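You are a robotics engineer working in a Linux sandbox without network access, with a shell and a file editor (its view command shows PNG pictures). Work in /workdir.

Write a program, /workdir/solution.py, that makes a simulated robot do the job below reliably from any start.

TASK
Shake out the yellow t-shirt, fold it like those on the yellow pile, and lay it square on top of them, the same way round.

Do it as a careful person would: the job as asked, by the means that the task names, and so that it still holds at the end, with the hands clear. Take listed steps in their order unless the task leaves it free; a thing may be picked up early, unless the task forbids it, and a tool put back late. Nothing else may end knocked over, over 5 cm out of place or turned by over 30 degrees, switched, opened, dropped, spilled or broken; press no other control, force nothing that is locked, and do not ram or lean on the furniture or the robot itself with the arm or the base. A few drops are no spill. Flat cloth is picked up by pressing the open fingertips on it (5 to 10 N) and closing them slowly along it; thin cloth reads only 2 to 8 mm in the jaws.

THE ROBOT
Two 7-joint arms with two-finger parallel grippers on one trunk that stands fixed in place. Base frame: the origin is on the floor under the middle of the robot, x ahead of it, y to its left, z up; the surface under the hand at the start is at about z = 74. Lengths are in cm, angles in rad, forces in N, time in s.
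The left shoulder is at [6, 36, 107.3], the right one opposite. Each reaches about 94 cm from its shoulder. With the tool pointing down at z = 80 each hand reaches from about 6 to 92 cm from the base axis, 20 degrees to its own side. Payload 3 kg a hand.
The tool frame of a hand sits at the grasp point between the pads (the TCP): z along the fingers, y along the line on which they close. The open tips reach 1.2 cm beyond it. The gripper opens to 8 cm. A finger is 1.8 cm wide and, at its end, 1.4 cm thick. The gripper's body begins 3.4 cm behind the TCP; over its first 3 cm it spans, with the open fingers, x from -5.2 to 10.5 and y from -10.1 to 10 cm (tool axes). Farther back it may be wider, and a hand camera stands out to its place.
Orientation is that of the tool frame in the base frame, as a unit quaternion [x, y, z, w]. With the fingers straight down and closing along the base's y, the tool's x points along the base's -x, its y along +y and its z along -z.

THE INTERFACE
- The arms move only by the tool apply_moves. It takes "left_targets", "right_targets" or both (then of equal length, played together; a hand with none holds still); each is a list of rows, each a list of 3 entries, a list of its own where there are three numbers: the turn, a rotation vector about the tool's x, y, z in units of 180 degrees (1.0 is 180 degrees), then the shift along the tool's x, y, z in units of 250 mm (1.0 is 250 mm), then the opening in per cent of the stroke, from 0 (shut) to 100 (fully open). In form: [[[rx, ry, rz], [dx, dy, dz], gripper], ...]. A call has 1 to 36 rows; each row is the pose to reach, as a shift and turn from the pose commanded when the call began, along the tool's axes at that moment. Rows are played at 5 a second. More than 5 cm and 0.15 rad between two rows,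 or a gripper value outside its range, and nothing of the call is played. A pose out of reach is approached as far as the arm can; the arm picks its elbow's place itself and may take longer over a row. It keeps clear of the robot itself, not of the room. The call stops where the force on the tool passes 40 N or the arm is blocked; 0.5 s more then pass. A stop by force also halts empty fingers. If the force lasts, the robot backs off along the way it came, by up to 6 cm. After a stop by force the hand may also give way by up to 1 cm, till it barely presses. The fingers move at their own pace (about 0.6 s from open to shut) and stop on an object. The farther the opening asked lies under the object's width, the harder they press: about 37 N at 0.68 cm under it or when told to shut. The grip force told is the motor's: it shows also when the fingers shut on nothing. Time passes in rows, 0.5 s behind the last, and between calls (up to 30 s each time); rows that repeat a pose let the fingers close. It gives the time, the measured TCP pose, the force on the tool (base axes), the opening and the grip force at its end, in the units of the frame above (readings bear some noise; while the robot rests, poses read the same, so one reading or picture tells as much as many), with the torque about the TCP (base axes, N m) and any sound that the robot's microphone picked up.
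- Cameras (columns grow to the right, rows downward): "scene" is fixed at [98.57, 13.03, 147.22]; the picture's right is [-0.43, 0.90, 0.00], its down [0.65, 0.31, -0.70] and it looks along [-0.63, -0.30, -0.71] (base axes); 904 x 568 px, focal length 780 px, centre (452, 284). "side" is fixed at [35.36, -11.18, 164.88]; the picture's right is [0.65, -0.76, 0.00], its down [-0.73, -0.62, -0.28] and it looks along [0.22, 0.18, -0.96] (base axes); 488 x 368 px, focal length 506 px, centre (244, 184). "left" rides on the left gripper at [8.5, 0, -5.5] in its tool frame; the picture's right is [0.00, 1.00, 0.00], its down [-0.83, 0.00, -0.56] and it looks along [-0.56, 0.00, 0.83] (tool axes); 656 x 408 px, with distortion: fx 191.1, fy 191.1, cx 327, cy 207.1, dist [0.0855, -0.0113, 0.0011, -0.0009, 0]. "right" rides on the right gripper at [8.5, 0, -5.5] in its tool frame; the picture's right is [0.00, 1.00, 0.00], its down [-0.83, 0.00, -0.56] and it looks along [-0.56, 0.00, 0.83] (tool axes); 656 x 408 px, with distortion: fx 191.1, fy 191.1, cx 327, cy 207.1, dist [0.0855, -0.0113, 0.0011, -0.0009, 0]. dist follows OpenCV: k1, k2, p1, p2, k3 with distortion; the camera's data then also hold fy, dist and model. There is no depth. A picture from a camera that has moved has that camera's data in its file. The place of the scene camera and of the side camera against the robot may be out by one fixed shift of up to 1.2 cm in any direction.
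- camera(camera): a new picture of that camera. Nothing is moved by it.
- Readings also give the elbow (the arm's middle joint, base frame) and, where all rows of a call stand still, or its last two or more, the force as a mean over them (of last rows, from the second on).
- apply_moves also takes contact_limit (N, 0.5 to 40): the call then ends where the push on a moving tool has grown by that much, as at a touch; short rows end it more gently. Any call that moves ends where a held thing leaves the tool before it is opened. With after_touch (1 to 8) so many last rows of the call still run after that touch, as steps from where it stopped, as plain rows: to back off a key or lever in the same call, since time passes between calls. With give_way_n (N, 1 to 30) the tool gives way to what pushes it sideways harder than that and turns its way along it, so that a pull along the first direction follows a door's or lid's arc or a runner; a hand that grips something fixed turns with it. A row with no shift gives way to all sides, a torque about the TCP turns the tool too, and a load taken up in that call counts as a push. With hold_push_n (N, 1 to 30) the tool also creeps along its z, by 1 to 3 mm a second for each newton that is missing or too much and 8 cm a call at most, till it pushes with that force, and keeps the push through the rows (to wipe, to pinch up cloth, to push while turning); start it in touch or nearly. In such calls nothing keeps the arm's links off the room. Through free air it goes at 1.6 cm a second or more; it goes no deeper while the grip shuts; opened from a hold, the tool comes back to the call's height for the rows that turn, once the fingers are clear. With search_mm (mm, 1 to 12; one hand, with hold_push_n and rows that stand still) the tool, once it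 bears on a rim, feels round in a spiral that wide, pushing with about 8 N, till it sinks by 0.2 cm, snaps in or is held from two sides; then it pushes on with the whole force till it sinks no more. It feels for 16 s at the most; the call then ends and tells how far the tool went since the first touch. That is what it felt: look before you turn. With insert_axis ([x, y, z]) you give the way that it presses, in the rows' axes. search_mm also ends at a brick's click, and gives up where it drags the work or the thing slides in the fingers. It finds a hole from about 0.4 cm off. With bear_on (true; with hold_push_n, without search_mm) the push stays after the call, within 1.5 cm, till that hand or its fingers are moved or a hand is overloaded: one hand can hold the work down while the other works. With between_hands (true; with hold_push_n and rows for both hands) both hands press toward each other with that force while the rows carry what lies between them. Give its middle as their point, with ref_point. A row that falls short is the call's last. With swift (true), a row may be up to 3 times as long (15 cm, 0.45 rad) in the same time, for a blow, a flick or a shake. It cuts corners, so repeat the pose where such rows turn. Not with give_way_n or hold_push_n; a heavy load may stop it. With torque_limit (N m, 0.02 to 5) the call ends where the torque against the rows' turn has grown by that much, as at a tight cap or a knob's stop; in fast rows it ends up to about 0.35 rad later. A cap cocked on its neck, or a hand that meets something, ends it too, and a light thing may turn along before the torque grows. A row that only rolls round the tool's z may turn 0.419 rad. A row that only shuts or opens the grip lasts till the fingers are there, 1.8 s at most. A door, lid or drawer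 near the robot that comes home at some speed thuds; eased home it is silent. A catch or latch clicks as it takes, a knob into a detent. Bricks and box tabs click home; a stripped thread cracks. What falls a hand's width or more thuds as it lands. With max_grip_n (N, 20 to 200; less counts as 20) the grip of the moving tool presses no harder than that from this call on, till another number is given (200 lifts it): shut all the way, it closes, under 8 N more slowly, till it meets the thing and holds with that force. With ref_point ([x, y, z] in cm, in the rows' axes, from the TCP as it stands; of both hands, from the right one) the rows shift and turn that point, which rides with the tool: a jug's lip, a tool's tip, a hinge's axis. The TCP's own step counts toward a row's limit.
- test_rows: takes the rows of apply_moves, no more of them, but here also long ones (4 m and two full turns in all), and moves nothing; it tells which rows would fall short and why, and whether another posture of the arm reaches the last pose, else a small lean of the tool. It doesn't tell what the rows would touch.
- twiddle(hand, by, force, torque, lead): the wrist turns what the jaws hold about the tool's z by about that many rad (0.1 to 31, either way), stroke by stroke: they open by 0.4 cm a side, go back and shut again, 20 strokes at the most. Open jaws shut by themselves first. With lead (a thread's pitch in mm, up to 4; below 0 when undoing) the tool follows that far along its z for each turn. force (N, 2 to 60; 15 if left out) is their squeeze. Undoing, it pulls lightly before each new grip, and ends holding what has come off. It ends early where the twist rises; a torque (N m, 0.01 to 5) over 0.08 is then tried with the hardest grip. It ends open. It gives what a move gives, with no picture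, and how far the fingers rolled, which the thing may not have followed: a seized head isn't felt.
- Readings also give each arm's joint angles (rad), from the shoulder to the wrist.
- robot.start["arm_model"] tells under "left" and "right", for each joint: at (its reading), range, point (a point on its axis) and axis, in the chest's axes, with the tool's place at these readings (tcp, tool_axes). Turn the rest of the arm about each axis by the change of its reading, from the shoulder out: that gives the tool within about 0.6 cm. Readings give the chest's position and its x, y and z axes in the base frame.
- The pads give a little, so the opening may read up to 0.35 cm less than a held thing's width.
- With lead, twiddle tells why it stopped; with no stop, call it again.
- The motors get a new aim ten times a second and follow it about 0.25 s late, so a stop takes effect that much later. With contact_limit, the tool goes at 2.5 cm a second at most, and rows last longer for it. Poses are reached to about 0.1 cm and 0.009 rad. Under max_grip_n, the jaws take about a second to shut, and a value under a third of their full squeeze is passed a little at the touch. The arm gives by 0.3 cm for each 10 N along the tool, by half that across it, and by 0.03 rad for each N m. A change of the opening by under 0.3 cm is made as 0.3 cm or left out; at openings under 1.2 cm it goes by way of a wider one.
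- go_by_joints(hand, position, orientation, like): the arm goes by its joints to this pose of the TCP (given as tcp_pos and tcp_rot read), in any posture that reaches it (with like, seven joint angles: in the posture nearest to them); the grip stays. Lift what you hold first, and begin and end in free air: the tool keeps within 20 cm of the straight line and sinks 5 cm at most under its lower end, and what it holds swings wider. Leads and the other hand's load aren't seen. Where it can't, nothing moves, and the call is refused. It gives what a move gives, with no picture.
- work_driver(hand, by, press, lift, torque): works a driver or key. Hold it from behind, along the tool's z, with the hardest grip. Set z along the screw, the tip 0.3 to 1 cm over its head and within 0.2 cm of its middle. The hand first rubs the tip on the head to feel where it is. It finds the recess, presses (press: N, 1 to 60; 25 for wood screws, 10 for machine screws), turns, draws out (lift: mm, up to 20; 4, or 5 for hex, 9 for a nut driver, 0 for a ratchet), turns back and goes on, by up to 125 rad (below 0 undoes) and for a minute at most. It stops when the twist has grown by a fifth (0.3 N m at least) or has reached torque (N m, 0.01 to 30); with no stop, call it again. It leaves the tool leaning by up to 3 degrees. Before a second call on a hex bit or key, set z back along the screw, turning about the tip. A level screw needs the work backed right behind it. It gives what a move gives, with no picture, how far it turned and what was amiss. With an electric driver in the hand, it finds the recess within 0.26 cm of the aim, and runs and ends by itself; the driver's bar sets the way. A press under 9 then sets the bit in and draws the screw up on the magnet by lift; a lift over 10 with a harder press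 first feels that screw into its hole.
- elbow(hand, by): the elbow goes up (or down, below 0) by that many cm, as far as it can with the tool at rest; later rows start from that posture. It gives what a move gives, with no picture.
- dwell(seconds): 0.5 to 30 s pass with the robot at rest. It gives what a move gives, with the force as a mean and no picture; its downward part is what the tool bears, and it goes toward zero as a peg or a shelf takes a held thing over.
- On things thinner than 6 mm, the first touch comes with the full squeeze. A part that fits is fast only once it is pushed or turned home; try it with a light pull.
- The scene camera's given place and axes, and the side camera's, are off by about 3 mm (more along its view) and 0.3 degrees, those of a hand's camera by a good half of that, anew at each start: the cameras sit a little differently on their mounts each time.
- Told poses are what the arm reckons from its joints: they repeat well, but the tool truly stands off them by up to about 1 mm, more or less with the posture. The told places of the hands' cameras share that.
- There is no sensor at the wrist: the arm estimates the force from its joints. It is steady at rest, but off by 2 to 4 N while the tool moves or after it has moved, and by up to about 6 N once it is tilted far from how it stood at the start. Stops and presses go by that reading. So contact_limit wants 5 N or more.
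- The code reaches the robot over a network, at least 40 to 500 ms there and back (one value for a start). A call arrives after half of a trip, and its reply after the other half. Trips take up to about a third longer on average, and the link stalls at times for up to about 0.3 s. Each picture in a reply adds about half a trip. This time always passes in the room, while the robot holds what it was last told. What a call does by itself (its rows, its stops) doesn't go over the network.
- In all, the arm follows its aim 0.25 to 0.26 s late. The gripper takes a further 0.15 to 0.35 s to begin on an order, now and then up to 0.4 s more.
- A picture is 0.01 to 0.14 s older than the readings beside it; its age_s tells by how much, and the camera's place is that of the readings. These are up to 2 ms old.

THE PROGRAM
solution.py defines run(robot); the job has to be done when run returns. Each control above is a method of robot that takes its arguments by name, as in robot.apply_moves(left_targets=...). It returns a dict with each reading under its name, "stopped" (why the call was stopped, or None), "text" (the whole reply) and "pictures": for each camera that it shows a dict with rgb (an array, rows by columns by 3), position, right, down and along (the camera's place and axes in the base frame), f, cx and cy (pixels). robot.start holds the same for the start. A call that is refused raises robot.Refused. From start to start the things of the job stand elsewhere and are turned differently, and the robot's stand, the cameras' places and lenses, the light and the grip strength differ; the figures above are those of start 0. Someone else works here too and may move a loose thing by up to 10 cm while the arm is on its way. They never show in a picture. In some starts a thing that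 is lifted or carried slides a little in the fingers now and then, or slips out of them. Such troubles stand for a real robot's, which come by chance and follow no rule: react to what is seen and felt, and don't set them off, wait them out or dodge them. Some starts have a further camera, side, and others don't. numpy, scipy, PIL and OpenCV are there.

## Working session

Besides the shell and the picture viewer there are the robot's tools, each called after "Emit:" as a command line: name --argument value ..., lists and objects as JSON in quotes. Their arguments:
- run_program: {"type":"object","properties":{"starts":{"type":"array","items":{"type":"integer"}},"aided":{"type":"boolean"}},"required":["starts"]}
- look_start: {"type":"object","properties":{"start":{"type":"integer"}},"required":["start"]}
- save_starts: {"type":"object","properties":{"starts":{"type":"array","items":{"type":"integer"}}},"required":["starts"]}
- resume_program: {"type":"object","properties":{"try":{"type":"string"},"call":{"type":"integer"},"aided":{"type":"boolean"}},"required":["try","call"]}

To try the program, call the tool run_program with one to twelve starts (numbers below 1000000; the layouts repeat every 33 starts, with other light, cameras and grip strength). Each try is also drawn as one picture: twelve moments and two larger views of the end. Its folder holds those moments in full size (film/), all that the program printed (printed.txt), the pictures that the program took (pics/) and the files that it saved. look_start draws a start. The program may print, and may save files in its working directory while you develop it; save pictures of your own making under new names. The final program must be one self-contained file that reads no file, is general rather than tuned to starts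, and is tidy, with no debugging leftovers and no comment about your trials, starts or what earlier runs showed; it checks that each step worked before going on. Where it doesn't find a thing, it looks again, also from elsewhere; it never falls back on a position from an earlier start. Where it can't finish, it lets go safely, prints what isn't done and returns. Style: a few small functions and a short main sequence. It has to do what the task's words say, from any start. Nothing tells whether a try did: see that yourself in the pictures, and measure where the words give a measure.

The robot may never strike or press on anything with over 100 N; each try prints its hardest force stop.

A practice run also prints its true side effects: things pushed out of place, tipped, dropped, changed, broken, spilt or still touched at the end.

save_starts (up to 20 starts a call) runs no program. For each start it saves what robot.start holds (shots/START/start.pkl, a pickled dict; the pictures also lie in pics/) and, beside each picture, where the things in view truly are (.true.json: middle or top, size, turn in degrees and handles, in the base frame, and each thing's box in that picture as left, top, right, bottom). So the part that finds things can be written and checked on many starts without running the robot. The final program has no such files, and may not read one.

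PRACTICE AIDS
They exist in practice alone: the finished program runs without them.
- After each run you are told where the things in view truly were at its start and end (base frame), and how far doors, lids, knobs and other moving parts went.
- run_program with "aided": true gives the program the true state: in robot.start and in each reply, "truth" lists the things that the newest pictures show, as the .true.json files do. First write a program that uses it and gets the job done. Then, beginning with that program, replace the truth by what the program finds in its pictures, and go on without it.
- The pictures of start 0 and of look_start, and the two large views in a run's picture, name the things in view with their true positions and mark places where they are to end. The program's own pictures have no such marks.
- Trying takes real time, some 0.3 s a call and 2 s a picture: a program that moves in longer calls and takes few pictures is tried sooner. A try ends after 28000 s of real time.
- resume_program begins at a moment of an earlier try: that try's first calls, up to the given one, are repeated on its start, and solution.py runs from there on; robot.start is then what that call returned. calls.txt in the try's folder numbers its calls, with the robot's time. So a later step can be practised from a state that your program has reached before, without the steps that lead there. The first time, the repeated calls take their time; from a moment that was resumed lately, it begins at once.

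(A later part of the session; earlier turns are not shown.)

```bash
cd /workdir && cat dev/mk.sh && wc -l dev/p_*.py solution.py && cat dev/p_job.py
```

```text
cd /workdir; cat dev/p_core.py dev/p_fit.py dev/p_log.py dev/p_job.py "$@" > solution.py; python3 -m py_compile solution.py; date
   344 dev/p_core.py
   337 dev/p_core_030.py
   343 dev/p_core_032.py
   344 dev/p_core_037.py
   292 dev/p_core_old.py
    77 dev/p_end.py
    80 dev/p_fit.py
    79 dev/p_fit_037.py
   511 dev/p_job.py
   308 dev/p_job_020.py
   440 dev/p_job_025.py
   489 dev/p_job_031.py
   501 dev/p_job_032.py
   502 dev/p_job_035.py
   511 dev/p_job_037.py
   140 dev/p_job_old.py
    21 dev/p_log.py
   956 solution.py
  6275 total


# ---------------------------------------------------------------- the table and the pile

class Box(Frame):
    """A rectangle, as a frame at the middle of one end."""

    def __init__(self, middle, angle, width, length):
        super().__init__(middle - length / 2 * heading(angle), angle)
        self.middle, self.width, self.length = np.array(middle, float), width, length

    def moved(self, middle, angle):
        return Box(middle, angle, self.width, self.length)

    def outside(self, points):
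        """How far the points lie beyond the sides and beyond the ends."""
        return abs(self.local(points) - [0, self.length / 2]) - [self.width / 2, self.length / 2]

    def filled_by(self, mask):
        return mask.sum() * CELL ** 2 / (self.width * self.length)


def box_round(mask, toward):
    """The smallest box round the mask, with its frame at the end that lies in the given direction."""
    points = places(mask)
    corners = cv2.boxPoints(cv2.minAreaRect(points.astype(np.float32)))
    axes = Frame((0, 0), angle_of(min(corners - np.roll(corners, 1, 0), key=lambda side: unit(side) @ toward)))
    low, high = np.percentile(axes.local(points), [0.3, 99.7], axis=0) + [[-0.15], [0.15]]
    return Box(axes.at((low + high) / 2), axes.angle, *(high - low))


def print_on(view, mask):
    """The places of the print, which is darker and greener than the cloth around it."""
    red, green, blue = np.moveaxis(cv2.GaussianBlur(view, (0, 0), 0.8) + 1, -1, 0)
    darker = red < 0.95 * cv2.medianBlur(view[..., 0].astype(np.uint8), 31)
    greener = (green / red > np.percentile((green / red)[mask], 20) + 0.04) & (blue < 0.85 * green)
    return places(darker & greener & ndimage.binary_erosion(mask, iterations=8))


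def watch_pose(xy, height=42):
    return to(xy, TABLE + height, 0.0, (-0.2, 0), 100)


def find_both(arms):
    """A top view and the masks of the shirt and of its pile, which is the squarer of the two."""
    for x, y in ((46, -3), (62, -3), (54, -20), (54, 15)):
        pictures = arms.look_from({h: watch_pose((x, y + 25 * SIDE[h]), 44) for h in HANDS})
        views = [top_view(picture, TABLE + 2) for picture in pictures]
        view = np.where((GRID[..., Y:] > y) & views[0].any(-1, keepdims=True), *views)
        found = blobs(yellow(view) & (GRID[..., X] < 100) & (abs(GRID[..., Y]) < 70), 200)
        fills = [box_round(blob, heading(0)).filled_by(blob) for blob in found]
        if len(found) > 1 and max(fills) > 0.87:
            pile = found.pop(int(np.argmax(fills)))
            return top_view(pictures[0], TABLE), found[0], pile
    raise Setback("the shirt and its pile are not both in view")


def near_edge(view, shirt):
    """How near the robot the table under the shirt begins."""
    tint = view / (view.sum(-1, keepdims=True) + 1)
    ring = ndimage.binary_dilation(shirt, iterations=24) & ~ndimage.binary_dilation(shirt, iterations=12)
    table = np.linalg.norm(tint - np.median(tint[ring], axis=0), axis=-1) < 0.04
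    return places((table | shirt)[:, ring.any(0)].mean(1, keepdims=True) > 0.6)[0, X]


def out_of_reach(pile):
    """How far to the left the pile has to go for the left hand to get beyond its far end."""
    x, y = pile.at((-4.3, -1.5)) - SHOULDER["left"][:2]
    return 0.9 * max(-y - np.sqrt(max(REACH ** 2 - x ** 2, 0)), 0)


class Site:
    """Where the pile stands and where there is room to work on its left."""

    def __init__(self, arms):
        view, shirt, pile = find_both(arms)
        self.arms, self.pile, self.edge = arms, box_round(pile, heading(0)), near_edge(view, shirt)
        self.near, self.lane = np.clip(self.edge + 3, 38, 49), max(self.edge + 16, 51)
        self.slid = False
        self.measure_pile()
        self.plan_room()
        log("site", _r(self.pile.middle), round(self.pile.angle, 3), _r([self.pile.width, self.pile.length, self.height, self.edge, self.near, self.y, self.strip_y, out_of_reach(self.pile)]))  #DEV

    def plan_room(self):
        """Notes the pile's own place, and how far to the left the shirt is spread and is folded."""
        self.home = self.pile.middle
        self.y = np.clip(8, self.home[Y] + 41, self.home[Y] + 50)
        self.strip_y = max(self.y, self.home[Y] + out_of_reach(self.pile) + 39.5)

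    def pile_picture(self, sideways=0.0):
        return self.arms.look_from({"right": watch_pose(self.pile.middle + [2, sideways], 36)})[0]

    def pile_in(self, view):
        found = blobs(yellow(view) & (abs(GRID - self.pile.middle) < 26).all(-1), 200)
        if not found:
            raise Setback("the pile is not in view")
        return min(found, key=lambda blob: np.linalg.norm(places(blob).mean(0) - self.pile.middle))

    def measure_pile(self):
        """Finds the pile's height from two views, and its collar's end from the print in a third."""
        *pair, above = [self.pile_picture(sideways) for sideways in (12, -12, 0)]
        inside = places(ndimage.binary_erosion(self.pile_in(top_view(above, TABLE + 3)), iterations=12))

        def likeness(height):
            points = np.c_[inside, np.full(len(inside), TABLE + height)]
            return np.corrcoef([ndimage.map_coordinates(p["rgb"][..., 0].astype(float), project(p, points)[::-1], order=1)
                                for p in pair])[0, 1]

        self.height = max(np.arange(1, 14, 0.2), key=likeness)
        view = top_view(above, TABLE + self.height)
        mask = self.pile_in(view)
        marks = print_on(view, mask)
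        log("measure", round(self.height, 1), round(likeness(self.height), 2), len(marks))  #DEV
        if likeness(self.height) < 0.5 or len(marks) < 20:
            raise Setback("the pile could not be measured")
        self.pile = box_round(mask, places(mask).mean(0) - marks.mean(0))

    def view_pile(self, load=0.0):
        """A top view of the pile, with a load of that thickness on it, and its mask."""
        view = top_view(self.pile_picture(), TABLE + self.height + load)
        return view, self.pile_in(view)

    def find_pile(self):
        """Finds the pile anew. Gives the mask of the cloth that lies against it or hangs out over it."""
        mask = self.view_pile()[1]
        box = box_round(mask, -self.pile.down)
        log("pile", _r(box.middle), round(box.angle, 3), _r([box.width, box.length]), round(box.filled_by(mask), 2))  #DEV
        if max(abs(box.width - self.pile.width), abs(box.length - self.pile.length)) < 4:
            self.pile = self.pile.moved(box.middle, box.angle)
            if not self.slid:
                self.plan_room()
        return mask & (self.pile.outside(GRID).max(-1) > 4)

    def cloth_in(self, view):
        x, y = np.moveaxis(GRID, -1, 0)
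        room = (x > self.edge + 1.5) & (y > self.pile.middle[Y] + 13) & (y < self.home[Y] + 86)
        found = blobs(yellow(view) & room, 100)
        if not found:
            raise Setback("the shirt is not in view")
        return found[0]

    def survey(self, height=0.3, y=None):
        """Both hands' top views of the work place and the shirt's mask in them."""
        for ahead in (14, 28, 2):
            middle = np.array([self.near + ahead, self.y if y is None else y])
            pictures = self.arms.look_from({h: watch_pose(middle + [0, 18 * SIDE[h]]) for h in HANDS})
            views = [top_view(picture, TABLE + height) for picture in pictures]
            with contextlib.suppress(Setback):
                mask = self.cloth_in(views[0]) & self.cloth_in(views[1])
                if mask.any():
                    return views, mask
        raise Setback("the shirt is not in view")

    def aside(self, hand):
        return to((42, 48 * SIDE[hand] + SIDE[hand] * max(SIDE[hand] * self.y, 0) / 2), TABLE + 38, 0.0, (0, 0))


def slide_pile(arms, site, shift):
    """Pushes the pile sideways with the open fingertips low on its side, in short rising strokes, and finds it anew."""
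    pile, low, site.slid = site.pile, TABLE + 2.0, True
    way = np.sign(shift @ pile.sideways) * pile.sideways
    touch = pile.middle - (pile.width / 2 + 1.1) * way
    arms.move({"right": [to(touch - 3 * way, TABLE + 16, wrap(angle_of(way) - np.pi), 0.35 * way, 100)]}, speed=50)
    arms.move({"right": [to(z=low + 2), to(z=low + 0.7), to(z=low), to(touch - 1.5 * way)]})
    for end in np.linspace(touch, touch + shift, 1 + int(np.ceil(abs(shift @ way) / 4)))[1:]:
        arms.play(arms.path({"right": [to(end, low + 0.5), to()]}, 1.6, 0.14), contact_limit=15)
        reached = arms.pose["right"][:2]
        site.pile = pile.moved(pile.middle + reached - touch, pile.angle)
        arms.move({"right": [to(reached - 1.5 * way), to(z=low)]}, speed=8)
    arms.move({"right": [to(reached - 4 * way), to(z=TABLE + 16)]})
    site.find_pile()


def put_pile_back(arms, site):
    """Slides the pile back to its own place, if it was slid from there."""
    if not site.slid:
        return
    site.find_pile()
    for _ in range(4):
        x, y = site.home - site.pile.middle
        if abs(y) < 1.5:
            site.slid = False
            return
        slide_pile(arms, site, np.array([np.clip(x, -abs(y) / 4, abs(y) / 4), y]))
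    raise Setback("the pile would not slide back")


# ---------------------------------------------------------------- shaking out

class Pair:
    """Both hands as they hold a line of the cloth between them."""

    def __init__(self, arms, width=None, tilt=0.0):
        line = (arms.pose["left"] - arms.pose["right"])[:2]
        self.arms, self.tilt, self.width = arms, tilt, width or np.linalg.norm(line)
        self.angle, self.middle = angle_of(line), arms.pose["right"][:2] + line / 2
        self.yaw = {h: arms.pose[h][YAW] - self.angle for h in HANDS}

    def at(self, xy, height, skew=0.0, angle=np.pi / 2):
        """The way points with their middle there, the left hand higher by the skew."""
        half, line = np.sqrt(self.width ** 2 - skew ** 2) / 2, heading(angle)
        return {h: to(xy + SIDE[h] * half * line, TABLE + height + SIDE[h] * skew / 2, self.yaw[h] + angle,
                      -SIDE[h] * self.tilt * line) for h in HANDS}

    def go(self, *stations, speed=24):
        self.arms.move({h: [station[h] for station in stations] for h in HANDS}, speed)

    def shake_out(self, xy, height, skew=0.0):
        """Lifts the cloth clear, draws it just taut and shakes it."""
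        station = self.at(xy, height, skew)
        self.go({h: to(z=TABLE + 12) for h in HANDS}, station, station, station)
        tension = (self.arms.reply["right_contact_force"][Y] - self.arms.reply["left_contact_force"][Y]) / 2
        self.width += np.clip((TENSION - tension) / 3, -4, 1)
        log("tension", round(tension, 1), round(self.width, 1))  #DEV
        self.go(*[self.at(xy, height + rise, skew) for rise in SHAKE], speed=65)


def trail(arms, site, twist):
    """Turns the shirt in the left hand, shakes it and draws it out to the left along the table. Gives the mask."""
    start, along, yaw = np.array([site.lane, site.home[Y] + 21]), np.array([0, 1]), arms.pose["left"][YAW] + twist
    arms.move({"right": [site.aside("right")], "left": [to(z=TABLE + 20), to(start + 8 * along, TABLE + 62, yaw, (0, 0))]})
    arms.move({"left": [to(z=TABLE + 62 + rise) for rise in SHAKE]}, speed=65)
    arms.move({"left": [to(start + y * along, TABLE + up, lean=(0, 0)) for y, up in ((0, 63), (8, 57), (38, 41), (55, 28))]})
    return site.cloth_in(top_view(arms.look_from({"right": watch_pose(start + [-4, 4], 34)})[0], TABLE + 0.5))


def lay_diagonal(arms, site, length):
    """Hangs the shirt between its two tips and lays it down; the left hand keeps its hold. Gives the mask."""
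    pair, x = Pair(arms, min(length, 54)), np.clip(site.edge + 8, 39, 55)
    far, near = (min(x + 41, 90), site.y), (x, site.y)
    pair.go({"left": to(), "right": to(z=TABLE + 12)}, pair.at(far, 42), pair.at(far, 42), pair.at(far, 34), pair.at(near, 3))
    let_go(arms, ["right"])
    return site.cloth_in(top_view(arms.look_from({"right": watch_pose((x + 14, site.y - 10))})[0]))


def shoulder_spot(arms, mask):
    """The shirt's frame, and where to take the shoulder above the hem corner in the left hand, if that lies open."""
    frame, fits = fit_shirt(mask, range(0, 360, 4))
    held = frame.local(arms.pose["left"][:2])
    side = np.sign(held[0])
    show_fit(frame, fits, held)  #DEV
    if np.linalg.norm(held - [16 * side, 43]) < 9 and min(fits["shoulder", side], fits["collar", side]) > 0.6:
        return frame, spot_on(mask, frame, (10.75 * side, 2.6))
    return frame, None


def likely_hem_corner(points, middle_y):
    """Of a shirt laid down by two tips: the tip that hung lowest if that is on the left, else the right one; and its twist."""
    spot, axis = tip_toward(points, heading(0))
    return (spot, axis, np.pi) if spot[Y] > middle_y - 3 else (*tip_toward(points, unit([-0.4, -1])), TAIL_TWIST)


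def lay_flat(pair, site, skew=0.0):
    """Shakes the shirt out and lays it toward the robot, which turns it over."""
    far = (min(site.near + 48, 92), site.y)
    pair.shake_out((site.near + 25, site.y), 50, skew)
    pair.go(*[pair.at(far, 46, skew)] * 3, pair.at(far, 40, skew), pair.at((site.near, site.y), 2.5))
    let_go(pair.arms, HANDS)


def spread(arms, site):
    """Works the heap open from tip to tip, until the shirt lies flat with its collar to the right."""
    spot, axis = tip_toward(places(site.survey(0.5)[1]), unit([-0.6, 1]), 2.5)
    twist = wrap(np.pi - angle_of(axis))
    for _ in range(8):
        arms.straighten()
        pinch(arms, plan_pinch(arms, {"left": spot}, across(axis), turn=twist))
        mask = trail(arms, site, twist)
        spot, axis, twist = *tip_toward(places(mask), heading(-np.pi / 2)), TAIL_TWIST
        length = 27.3 + 0.75 * np.linalg.norm(spot - arms.pose["left"][:2])
        log("tail", _r(spot), _r(axis), "length", _r(length))  #DEV
        if length > 50.5:
            pinch(arms, plan_pinch(arms, {"right": spot}, across(axis)))
            mask = lay_diagonal(arms, site, length)
            frame, shoulder = shoulder_spot(arms, mask)
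            if shoulder is not None:
                pinch(arms, plan_pinch(arms, {"right": shoulder}, frame.sideways, turn=wrap(np.pi / 2 - frame.angle)))
                return lay_flat(Pair(arms, 43.6), site, skew=4)
            spot, axis, twist = likely_hem_corner(places(mask), site.y)
            log("next tip", _r(spot), _r(twist))  #DEV
        if mask[to_cell((site.edge + 2, 0))[X]].sum() * CELL > 15:
            raise Setback("the shirt hangs over the table's edge")
        let_go(arms, ["left"], rise=14)
        arms.move({"right": [site.aside("right")]}, speed=50)
    raise Setback("the shirt did not come open")


# ---------------------------------------------------------------- folding

def ends_of_line(mask, frame, sideways):
    """Where the line along the shirt, that far from its middle, enters and leaves the cloth."""
    line = np.array([(sideways, down) for down in np.arange(-6, 54, 0.1)])
    inside = line[sample(edge_distance(mask), frame.at(line)) < 0]
    if len(inside) < 320:
        raise Setback("the shirt does not lie open")
    return inside[0], inside[-1]


def lay_folded(pair, site):
    """Lays the hanging shirt toward the robot and back over itself, which folds both sides under."""
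    fold, width = max(site.edge + 2.5, 43), FOLD_SPAN
    far = (fold + 29, site.strip_y)
    pair.shake_out((fold + 20, site.strip_y), 46)
    arc = [(-0.62, 0.68), (-0.28, 0.86), (0.14, 0.88), (0.45, 0.62), (0.72, 0.33), (0.975, 0.13)]
    arc = [pair.at((fold + ahead * width, site.strip_y), up * width) for ahead, up in arc]
    pair.go(*[pair.at(far, 41)] * 3, pair.at(far, 37), arc[0])
    pair.go(*arc[1:], speed=15)
    let_go(pair.arms, HANDS, width=35)


def fold_sides(arms, site):
    """Turns the shirt over until it lies smooth and face up, then folds its sides under."""
    was_face_down = False
    for _ in range(6):
        views, mask = site.survey()
        frame, fits = fit_shirt(mask, range(72, 112, 4))
        show_fit(frame, fits, *[len(print_on(view, mask)) for view in views])  #DEV
        if fits["sleeve", -1] < 0.6:
            raise Setback("the shirt's far sleeve does not lie open")
        top, bottom = ends_of_line(mask, frame, -FOLD_LINE)
        face_up = was_face_down or sum(len(print_on(view, mask)) for view in views) > 5
        smooth = min(fits[part, -1] for part in ("shoulder", "side")) > 0.6 and bottom[1] - top[1] > 44
        log("line", _r(top), _r(bottom), face_up, smooth)  #DEV
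        spots = {"right": frame.at(top + [0, 1.4]), "left": frame.at(bottom - [0, 1.4])}
        arms.straighten()
        pinch(arms, plan_pinch(arms, spots, frame.sideways))
        pair = Pair(arms, np.linalg.norm(spots["left"] - spots["right"]) + 0.5)
        if face_up and smooth:
            return lay_folded(pair, site)
        lay_flat(pair, site)
        was_face_down = not face_up
    raise Setback("the shirt did not lie smooth")


def check_strip(site):
    """The box of the shirt with its sides folded under and the place of its print in it, if it is neat."""
    views, mask = site.survey(0.8, (site.y + site.strip_y) / 2)
    strip = box_round(mask, heading(-np.pi / 2))
    marks = strip.local(print_on(views[1], mask))
    log("strip", _r(strip.neck), round(strip.angle, 2), _r([strip.width, strip.length]), round(strip.filled_by(mask), 3), len(marks), _r(marks.mean(0)) if len(marks) else "")  #DEV
    square = -1.7 < strip.width - site.pile.width < 0.8 and strip.length > 45 and strip.filled_by(mask) > 0.92
    if not square or len(marks) < 30 or not -2.8 < marks[:, 0].mean() < 0.8:
        raise Setback("the sides are not folded neatly")
    return strip, marks.mean(0)


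# ---------------------------------------------------------------- stacking

def bring_in_reach(arms, site, strip):
    """Slides the pile toward the strip, as far as both hands need to lay the shirt on it."""
    arms.move({"left": [site.aside("left")]}, speed=50)
    if site.find_pile().sum() * CELL ** 2 > 60:
        raise Setback("the shirt lies against the pile")
    for _ in range(3):
        need = min(out_of_reach(site.pile), strip.neck[Y] - site.pile.middle[Y] - site.pile.width / 2 - 4.5)
        if need < 0.8:
            return
        slide_pile(arms, site, np.array([0, need]))


def lift_middle(arms, strip):
    """Takes the strip across its middle, with the sides under it, and lifts it so that it hangs folded in half."""
    tilt, line, poses = 0.38, -strip.sideways, {}
    for hand in HANDS:
        spot = strip.middle + 0.3 * strip.down + SIDE[hand] * 5.3 * line
        lean = -SIDE[hand] * tilt * line
        poses[hand] = np.r_[np.r_[spot, TABLE] - TIP * finger_axis(lean), angle_of(line) - np.pi * (hand == "left"), lean, 0]
    arms.straighten()
    pinch(arms, poses, width=75, height=1.2, push=8)
    log("middle pinch", *[arms.opening(h) for h in HANDS])  #DEV
    pair = Pair(arms, tilt=tilt)
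    pair.width -= SLACK
    pair.go(*[pair.at(pair.middle - back * strip.down, up, angle=pair.angle) for back, up in ((5, 12), (14, 25), (14, 28))])
    return Pair(arms, pair.width, tilt)


def lay_on_pile(pair, pile, height):
    """Carries the hanging shirt beyond the pile's far end and lays it down, collar first."""
    def station(down, up):
        return pair.at(pile.at((0, down)), height + up, angle=pair.angle + turn)

    def in_reach(goals):
        poses = eased({h: np.nan_to_num(goal) for h, goal in goals.items()}, pair.arms.pose)
        return all(overreach(h, pose) < 0.3 for h, pose in poses.items())

    turn = wrap(pile.angle - np.pi / 2 - pair.angle)
    first = next((down for down in np.arange(-4, 0, 0.5) if in_reach(station(down, 25))), 0)
    log("run-up", first)  #DEV
    way = pile.at((0, first)) - pair.middle
    pair.go(*[pair.at(pair.middle + s * way, height + 28, angle=pair.angle + s * turn) for s in np.linspace(0, 1, 7)[1:]])
    pair.go(*[station(first, 26)] * 3)
    landing = station(first, 23), station(first + 8, 17)
    pair.width += SLACK
    pair.go(*landing, station(pile.length - 1.3, 3.7), speed=15)
    let_go(pair.arms, HANDS, width=50)


def bulge(points):
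    """How far the points, given about their middle, stick out beyond the run of the two sides or of the fold."""
    def beyond_edge(along, out):
        return out.max() - np.median([out[abs(along - at) < 0.5].max(initial=0) for at in range(-8, 9)])

    sideways, down = points.T
    return max(beyond_edge(down, sideways), beyond_edge(down, -sideways), beyond_edge(sideways, down))


def check_stack(site, print_place):
    """Checks that the shirt has the pile's size, that nothing sticks out and that the print lies where it should."""
    view, mask = site.view_pile(1.5)
    pile, points, marks = site.pile, places(mask), print_on(view, mask)
    local = pile.local(points) - [0, pile.length / 2]
    log("stack", _r(local.min(0) + [pile.width / 2, pile.length / 2]), _r(local.max(0) - [pile.width / 2, pile.length / 2]), _r(np.ptp(local, axis=0)), "bulge", _r(bulge(local)), len(marks), _r(pile.local(marks).mean(0) - print_place) if len(marks) else "")  #DEV
    site.arms.picture("scene")  #DEV
    fits = (pile.outside(points) < [2.4, 2.8]).all() and np.ptp(local[:, 0]) < pile.width + 3 and bulge(local) < 1.5
    if not fits or len(marks) < 30 or abs(pile.local(marks).mean(0) - print_place).max() > 2:
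        raise Setback("the shirt does not lie square on the pile")


def stack(arms, site):
    """Folds the strip in half onto the pile."""
    strip, print_place = check_strip(site)
    bring_in_reach(arms, site, strip)
    if site.slid:
        strip, print_place = check_strip(site)
    lay_on_pile(lift_middle(arms, strip), site.pile, site.height)
    arms.move({"left": [site.aside("left")]}, speed=50)
    check_stack(site, print_place)


# ---------------------------------------------------------------- clearing up

def put_down(arms, site, hand):
    """Draws what the hand holds out on the work place, or lowers it where it is if the arm cannot get there."""
    tail, end = (site.lane, site.strip_y + 8 * (hand == "left")), (site.lane + 13, site.strip_y - 14)
    try:
        arms.move({hand: [to(z=TABLE + 45), to(tail, TABLE + 58, 0.0, (0, 0)), to(z=TABLE + 40), to(end, TABLE + 8, lean=(0, 0))]})
    except Setback:
        arms.holding.discard(hand)
        arms.move({hand: [to(arms.pose[hand][:2] + [0, 8 * SIDE[hand]], TABLE + 16, lean=(0, 0))]})
    let_go(arms, [hand])


def hands_clear(arms, site):
    """Puts down what is still held and takes the hands aside."""
    keeper = next((h for h in HANDS if h in arms.holding and arms.opening(h) > 0.05), None)
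    let_go(arms, [h for h in HANDS if h != keeper], rise=3)
    for hand in sorted(HANDS, key=lambda h: h == keeper):
        away = unit((arms.pose[hand] - arms.pose[OTHER[hand]])[:2])
        if hand == keeper:
            put_down(arms, site, hand)
        arms.move({hand: [to(arms.pose[hand][:2] + 6 * away, max(arms.pose[hand][Z], TABLE + 20)), site.aside(hand)]}, speed=50)


def free_shirt(arms, site):
    """Takes the shirt back to the work place if it lies on the pile or against it."""
    for down in (5, 11, 17):
        beside = ndimage.distance_transform_edt(site.find_pile())
        if beside.max() * CELL > 2:
            spot = GRID[np.unravel_index(beside.argmax(), MAP_SHAPE)]
        else:
            spot = site.pile.at((0, down))
            with contextlib.suppress(Setback):
                return site.survey()
            hands_clear(arms, site)
        with contextlib.suppress(Setback):
            pinch(arms, plan_pinch(arms, {"right": spot}, heading(np.pi / 2), TABLE + site.height + 2))
            arms.move({"right": [to(z=TABLE + 20)]})
        hands_clear(arms, site)
    raise Setback("the shirt could not be taken off the pile")


def start_over(arms, site):
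    """Brings shirt and pile back to how they were at first."""
    hands_clear(arms, site)
    free_shirt(arms, site)
    if site.slid:
        hands_clear(arms, site)
        put_pile_back(arms, site)


def do_job(arms):
    """Tries until the shirt lies folded on the pile; gives the site and what is still amiss."""
    site = trouble = None
    for _ in range(ATTEMPTS):
        try:
            if site:
                start_over(arms, site)
            site = site or Site(arms)
            spread(arms, site)
            fold_sides(arms, site)
            stack(arms, site)
            return site, None
        except (Setback, arms.robot.Refused) as setback:
            trouble = setback
            log("SETBACK", setback)  #DEV
        if arms.reply["t"] > PATIENCE:
            break
    return site, trouble


def run(robot):
    arms = Arms(robot)
    site, trouble = do_job(arms)
    if trouble:
        print(f"The shirt is not folded and stacked: {trouble}.")
    for step in (hands_clear, put_pile_back, hands_clear) if site else ():
        try:
            step(arms, site)
        except (Setback, robot.Refused) as setback:
            print(f"Clearing up is not finished: {setback}.")
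    if site: site.view_pile(); arms.picture("scene"); log("END", trouble)  #DEV
```

```bash
cd /workdir && cat dev/p_core.py
```

```text
import contextlib
import itertools

import cv2
import numpy as np
from scipy import ndimage, optimize
from scipy.spatial.transform import Rotation as Rot

# Lengths are in cm and angles in rad, in the base frame.
HANDS = ("left", "right")
SIDE = {"left": 1.0, "right": -1.0}
OTHER = {"left": "right", "right": "left"}
SHOULDER = {hand: np.array([6.0, 36.0 * SIDE[hand], 107.3]) for hand in HANDS}
UPPER_ARM, FOREARM, WRIST_OFFSET, TOOL_LENGTH = 32.7, 39.3, 8.8, 20.7
WRIST_RANGE = (25.0, 70.5)          # usable distances of the wrist from the shoulder
REACH = 92.5                        # of the TCP from the shoulder, with the hand stretched out
TIP = 1.2                           # the fingertips end this far beyond the TCP
BODY_CORNERS = np.array([(-5.2, 0, -3.4), (10.5, 0, -3.4)] + [(x, y, -3.4) for x in (-3, 3) for y in (-10, 10)])
TABLE = 74.0
FINGERS_DOWN = Rot.from_quat([0, 1, 0, 0])
X, Y, Z, YAW, LEAN, GRIP = 0, 1, 2, 3, slice(4, 6), 6    # a hand's pose is one such vector
SHAKE = (11, 11, -1, -1, 11, 11, -1, 0)
TAIL_TWIST = 1.9                    # turning a hem corner by this much brings the shoulder above it to the top
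TENSION = 4.0                       # N between the hands that draws the cloth just taut
FOLD_LINE, FOLD_SPAN = 10.1, 19.5   # the first side folds under this far from the shirt's middle, the second this far from it
SLACK = 1.6                         # the hands carry the folded shirt this much closer together than they took it
ATTEMPTS, PATIENCE = 12, 1500       # no new attempt is begun after so many, or after so many seconds


class Setback(Exception):
    """A step did not work; the shirt has to be looked at anew."""


def unit(v):
    v = np.asarray(v, float)
    return v / max(np.linalg.norm(v), 1e-9)


def heading(angle):
    return np.array([np.cos(angle), np.sin(angle)])


def angle_of(v):
    return float(np.arctan2(v[1], v[0]))


def across(v):
    return np.array([-v[1], v[0]])


def wrap(angle):
    return (angle + np.pi) % (2 * np.pi) - np.pi


# ---------------------------------------------------------------- the arms

def rotation(pose):
    """Fingers down, turned by the yaw, then swung toward the horizontal lean vector."""
    lean_x, lean_y = pose[LEAN]
    return Rot.from_rotvec([lean_y, -lean_x, 0]) * Rot.from_euler("z", pose[YAW]) * FINGERS_DOWN


def finger_axis(lean):
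    tilt = np.hypot(*lean)
    return np.array([*(np.sinc(tilt / np.pi) * np.asarray(lean)), -np.cos(tilt)])


def wrist_place(hand, pose):
    axis = finger_axis(pose[LEAN])
    flange = pose[:3] - TOOL_LENGTH * axis
    back = SHOULDER[hand] - flange
    return flange + WRIST_OFFSET * unit(back - (back @ axis) * axis)


def overreach(hand, pose):
    """How far the wrist would be beyond (+) or short of (-) its range."""
    distance = np.linalg.norm(wrist_place(hand, pose) - SHOULDER[hand])
    return distance - np.clip(distance, *WRIST_RANGE)


def arm_balls(hand, pose):
    """Centres and radii of balls that cover the arm, with its elbow up."""
    shoulder, wrist = SHOULDER[hand], wrist_place(hand, pose)
    span = min(np.linalg.norm(wrist - shoulder), UPPER_ARM + FOREARM - 0.1)
    out = unit(wrist - shoulder)
    along = (span ** 2 + UPPER_ARM ** 2 - FOREARM ** 2) / (2 * span)
    elbow = shoulder + along * out + np.sqrt(max(UPPER_ARM ** 2 - along ** 2, 0)) * unit([0, 0, 1] - out[2] * out)
    tool = [(0, 0, -1, 2), (0, -7, -7, 4), (0, 7, -7, 4), (0, 0, -7, 4.5), (8.5, 0, -5.5, 3),
            (0, 0, -13, 6.5), (0, 0, -20, 6), (0, 0, -25, 5)]
    tool = np.array(tool, float)
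    centres = np.vstack([pose[:3] + rotation(pose).apply(tool[:, :3]), np.linspace(wrist, elbow, 6)])
    return centres, np.r_[tool[:, 3], np.full(6, 9.0)]


def gaps_between(left, right):
    return np.linalg.norm(left[0][:, None] - right[0][None], axis=2) - left[1][:, None] - right[1][None]


def clearance(poses):
    return gaps_between(*(arm_balls(hand, poses[hand]) for hand in HANDS)).min()


def headroom(pose):
    """The height of the gripper body's lowest corner over the table."""
    return pose[Z] + rotation(pose).apply(BODY_CORNERS)[:, Z].min() - TABLE


def eased(goals, others):
    """The goals, leant as little as it takes to reach them, clear of the table and of the other arm."""
    def leant(change):
        return {h: goals[h] + np.r_[0, 0, 0, 0, d, 0] for h, d in zip(goals, change.reshape(-1, 2))}

    def strains(change):
        poses = leant(change)
        gaps = gaps_between(*(arm_balls(h, poses.get(h, others[h])) for h in HANDS))
        return np.r_[1.5 * change, np.linalg.norm(np.minimum(gaps - 4, 0)), [2 * overreach(h, p) for h, p in poses.items()],
                     [3 * min(headroom(p) - 1, 0) for p in poses.values()]]

    none = np.zeros(2 * len(goals))
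    return leant(optimize.least_squares(strains, none, max_nfev=25, xtol=0.01).x) if strains(none).any() else goals


def yaw_room(hand, xy, yaw):
    """How far the last joint is from its stops."""
    turned = SIDE[hand] * (yaw - angle_of(xy - SHOULDER[hand][:2]))
    return min(turned + 3.6, 2.05 - turned)


def to(xy=None, z=None, yaw=None, lean=None, grip=None):
    """A way point; what is left out stays as it was."""
    parts = [(xy, 2), (z, 1), (yaw, 1), (lean, 2), (grip, 1)]
    return np.concatenate([np.full(n, np.nan) if v is None else np.reshape(v, n) for v, n in parts]).astype(float)


class Arms:
    """Moves both hands through way points and keeps track of what they were told and hold."""

    def __init__(self, robot):
        self.robot, self.reply = robot, robot.start
        self.pose = {hand: np.r_[np.zeros(6), 100 * self.opening(hand) / 8].clip(0, 100) for hand in HANDS}
        self.holding = set()
        for hand in HANDS:  #DEV
            if self.reply[hand + "_finger_force"] > 10: self.holding.add(hand); self.pose[hand][GRIP] = 0  #DEV
        for hand in HANDS:
            self.pose[hand][YAW] = -0.8 * SIDE[hand] + angle_of(self.place(hand) - SHOULDER[hand])
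            self.read_pose(hand)

    def place(self, hand):
        return np.array(self.reply[hand + "_tcp_pos"], float)

    def opening(self, hand):
        return self.reply[hand + "_opening"]

    def read_pose(self, hand):
        pose, turn = self.pose[hand], Rot.from_quat(self.reply[hand + "_tcp_rot"])
        axis = turn.apply([0, 0, 1.0])
        pose[:3], pose[LEAN] = self.place(hand), unit(axis[:2]) * np.arccos(np.clip(-axis[2], -1, 1))
        pose[YAW] -= (rotation(pose).inv() * turn).as_rotvec()[2]

    def path(self, ways, step, turn, exact=False):
        """Rows for all hands through their way points, each within the step and the turn."""
        rows, now = [], {hand: self.pose[hand] for hand in ways}
        last = dict(now)
        for i in range(max(map(len, ways.values()))):
            goal = {hand: np.where(np.isnan(way[i]), now[hand], way[i]) if i < len(way) else now[hand]
                    for hand, way in ways.items()}
            size = lambda a, b: max(max(np.linalg.norm((a[h] - b[h])[:3]) / step,
                                        (rotation(a[h]).inv() * rotation(b[h])).magnitude() / turn) for h in ways)
            count = int(np.ceil(max(size(now, goal), *[abs((goal[h] - now[h])[YAW]) / turn for h in ways], 1) - 1e-6))
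            for k in range(1, count + 1):
                row = {h: now[h] + (goal[h] - now[h]) * k / count for h in ways}
                row = row if exact else eased(row, self.pose)
                parts = int(np.ceil(max(size(last, row) / 1.02, 1)))
                rows += [{h: last[h] + (row[h] - last[h]) * j / parts for h in ways} for j in range(1, parts + 1)]
                last = row
            now = goal
        return rows

    def play(self, rows, **options):
        targets = {}
        for hand in rows[0]:
            back = rotation(self.pose[hand]).inv()
            targets[hand + "_targets"] = [[((back * rotation(row[hand])).as_rotvec() / np.pi).tolist(),
                                           (back.apply((row[hand] - self.pose[hand])[:3]) / 25).tolist(),
                                           float(np.clip(row[hand][GRIP], 0, 100))] for row in rows]
        self.reply = self.robot.apply_moves(**targets, **options)
        for hand in rows[0]:
            self.pose[hand] = rows[-1][hand].copy()
            if self.reply["stopped"] or "hold_push_n" in options or self.miss(hand, rows[-1]) > 1.5:
                self.read_pose(hand)
        log_move(self, rows, options)  #DEV
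        return self.reply["stopped"]

    def least_gap(self, rows):
        return min(clearance({**self.pose, **row}) for row in rows)

    def miss(self, hand, row):
        return np.linalg.norm(self.place(hand) - row[hand][:3])

    def move(self, ways, speed=24.0, exact=False):
        """Plays the way points at that many cm a second, leaning where needed unless exact, and checks that all went well."""
        options = {"swift": True} if speed > 24 else {}
        rows = self.path(ways, speed / 5, 0.42 if speed > 24 else 0.14, exact)
        if not exact and self.least_gap(rows) < min(1.0, clearance(self.pose) - 0.5):
            raise Setback("the arms would come too close")
        for first in range(0, len(rows), 36):
            stopped = self.play(rows[first:first + 36], **options)
            if stopped:
                raise Setback(stopped)
        for hand in ways:
            if self.miss(hand, rows[-1]) > 3:
                raise Setback(f"the {hand} hand fell short")
        for hand in self.holding:
            if self.opening(hand) < 0.05:
                raise Setback(f"the {hand} hand holds nothing")

    def straighten(self):
        """Brings an arm whose shoulder has wound up back to its first posture, with the hand where it is."""
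        for hand in HANDS:
            if abs(np.take(self.reply[hand + "_joint angles"], [0, 2])).max() > 0.9:
                with contextlib.suppress(self.robot.Refused):
                    self.reply = self.robot.go_by_joints(hand=hand, position=self.reply[hand + "_tcp_pos"],
                                                         orientation=self.reply[hand + "_tcp_rot"],
                                                         like=self.robot.start[hand + "_joint angles"])
                    self.read_pose(hand)
                    _N[0] += 1; log("straighten", hand, self.reply["t"], self.reply[hand + "_joint angles"])  #DEV

    def look_from(self, poses):
        """The pictures that the hands' cameras take once they have come to rest at these poses."""
        self.move({hand: [pose, pose] for hand, pose in poses.items()}, speed=50)
        return [self.picture(hand) for hand in poses]

    def picture(self, camera):
        reply = self.robot.camera(camera=camera)
        log_look(self, camera, reply)  #DEV
        return reply["pictures"][camera]


def grip_options(hand, xy, jaws, z, turn):
    """Costs and poses of the pinches at xy with both tips level, after which the wrist can turn by that much."""
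    options = []
    for off in np.radians([0, 20, -20, 40, -40, 65, -65, 90]):
        for yaw in wrap(angle_of(jaws) - np.pi / 2 + off) + np.pi * np.arange(-2, 3):
            if min(yaw_room(hand, xy, yaw), yaw_room(hand, xy, yaw + turn) - 0.3) < 0.15:
                continue
            for tilt in (0, -0.15, 0.15, -0.3, 0.3, -0.45, -0.6):
                lean = tilt * heading(yaw)
                pose = np.r_[np.r_[xy, z] - TIP * finger_axis(lean), yaw, lean, 0]
                if overreach(hand, pose) == 0:
                    options.append((2 * abs(off) + 1.5 * abs(tilt) + 0.05 * abs(yaw), pose))
    return sorted(options, key=lambda option: option[0])


def plan_pinch(arms, spots, jaws, z=TABLE, turn=0.0):
    """The best poses for pinches at these spots, with the jaws closing about along that direction."""
    jaws = jaws if isinstance(jaws, dict) else dict.fromkeys(spots, jaws)
    options = [grip_options(h, spots[h], jaws[h], z, turn) if h in spots else [(0, arms.pose[h])] for h in HANDS]
    lefts, rights = ([(cost, pose, arm_balls(h, pose)) for cost, pose in some] for h, some in zip(HANDS, options))
    best, poses = np.inf, None
    for left, right in itertools.product(lefts, rights):
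        if left[0] + right[0] < best:
            gap = gaps_between(left[2], right[2]).min()
            cost = left[0] + right[0] + 0.3 * max(8 - gap, 0)
            if gap > 2 and cost < best:
                best, poses = cost, {"left": left[1], "right": right[1]}
    if poses is None:
        raise Setback("the cloth is out of reach")
    return {h: poses[h] for h in spots}


def pinch(arms, poses, width=55, height=0.8, push=7):
    """Presses the open fingertips on the cloth and shuts them slowly."""
    above = {h: pose + [0, 0, 9, 0, 0, 0, width] for h, pose in poses.items()}
    way = {h: [pose] for h, pose in above.items()}
    if arms.least_gap(arms.path(way, 10, 0.42)) < 2:
        way = {h: [pose + [0, 15 * SIDE[h], 6, 0, 0, 0, 0], pose] for h, pose in above.items()}
    arms.move(way, speed=50 if not arms.holding & set(poses) else 24)
    arms.move({h: [pose + [0, 0, height + up, 0, 0, 0, width] for up in (1.5, 0)] for h, pose in poses.items()}, exact=True)
    grips = [width] * 6 + list(np.linspace(width, 0, 6)[1:])
    stopped = arms.play([{h: np.r_[arms.pose[h][:GRIP], g] for h in poses} for g in grips], hold_push_n=push)
    if stopped:
        arms.play([{h: np.r_[arms.pose[h][:GRIP], 0] for h in poses}])
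    arms.holding |= set(poses)


def let_go(arms, hands, rise=8, width=45):
    arms.holding -= set(hands)
    arms.move({h: [to(grip=width), to(z=arms.pose[h][Z] + rise)] for h in hands})


# ---------------------------------------------------------------- seeing

CELL = 0.25                         # the table is mapped in cells of this size
MAP_ORIGIN, MAP_SHAPE = np.array([10.0, -80.0]), (460, 720)


def to_cell(xy):
    return np.round((np.asarray(xy) - MAP_ORIGIN) / CELL).astype(int)


def places(mask):
    return np.argwhere(mask) * CELL + MAP_ORIGIN


GRID = places(np.ones(MAP_SHAPE, bool)).reshape(*MAP_SHAPE, 2)


def project(picture, points):
    """Pixel columns and rows of points; far outside the picture for those out of view."""
    rays = points - picture["position"]
    depth = np.maximum(rays @ picture["along"], 1e-3)
    x, y = rays @ picture["right"] / depth, rays @ picture["down"] / depth
    r2 = x * x + y * y
    k1, k2, p1, p2, k3 = picture.get("dist", np.zeros(5))
    gain = 1 + k1 * r2 + k2 * r2 ** 2 + k3 * r2 ** 3
    x, y = x * gain + 2 * p1 * x * y + p2 * (r2 + 2 * x * x), y * gain + p1 * (r2 + 2 * y * y) + 2 * p2 * x * y
    u, v = picture["f"] * x + picture["cx"], picture.get("fy", picture["f"]) * y + picture["cy"]
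    return np.where(r2 < 4, u, -99).astype(np.float32), np.where(r2 < 4, v, -99).astype(np.float32)


def top_view(picture, z=TABLE + 0.3):
    """The picture as a map of the level plane at that height; black where nothing is seen."""
    u, v = project(picture, np.dstack([GRID, np.full(MAP_SHAPE, z)]))
    return cv2.remap(picture["rgb"], u, v, cv2.INTER_LINEAR).astype(np.float32)


def yellow(view):
    red, green, blue = np.moveaxis(view, -1, 0)
    return (red - blue > 0.3 * (red + blue) + 4) & (green > 0.55 * red) & (green < 0.95 * red)


def blobs(mask, least):
    """The connected parts of the mask with at least that area, holes filled, the largest first."""
    labels, count = ndimage.label(ndimage.binary_opening(mask, iterations=1))
    areas = np.bincount(labels.ravel())[1:] * CELL ** 2
    return [ndimage.binary_fill_holes(labels == i + 1) for i in np.argsort(-areas) if areas[i] >= least]


def tip_toward(points, direction, inset=2.0):
    """A spot just inside the cloth's farthest tip in that direction, and the way the tip points."""
    end = points[np.argmax(points @ direction)]
    near = points[np.linalg.norm(points - end, axis=1) < 4.5]
    axis = unit(end - near.mean(0))
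    return end - inset * axis, axis
```

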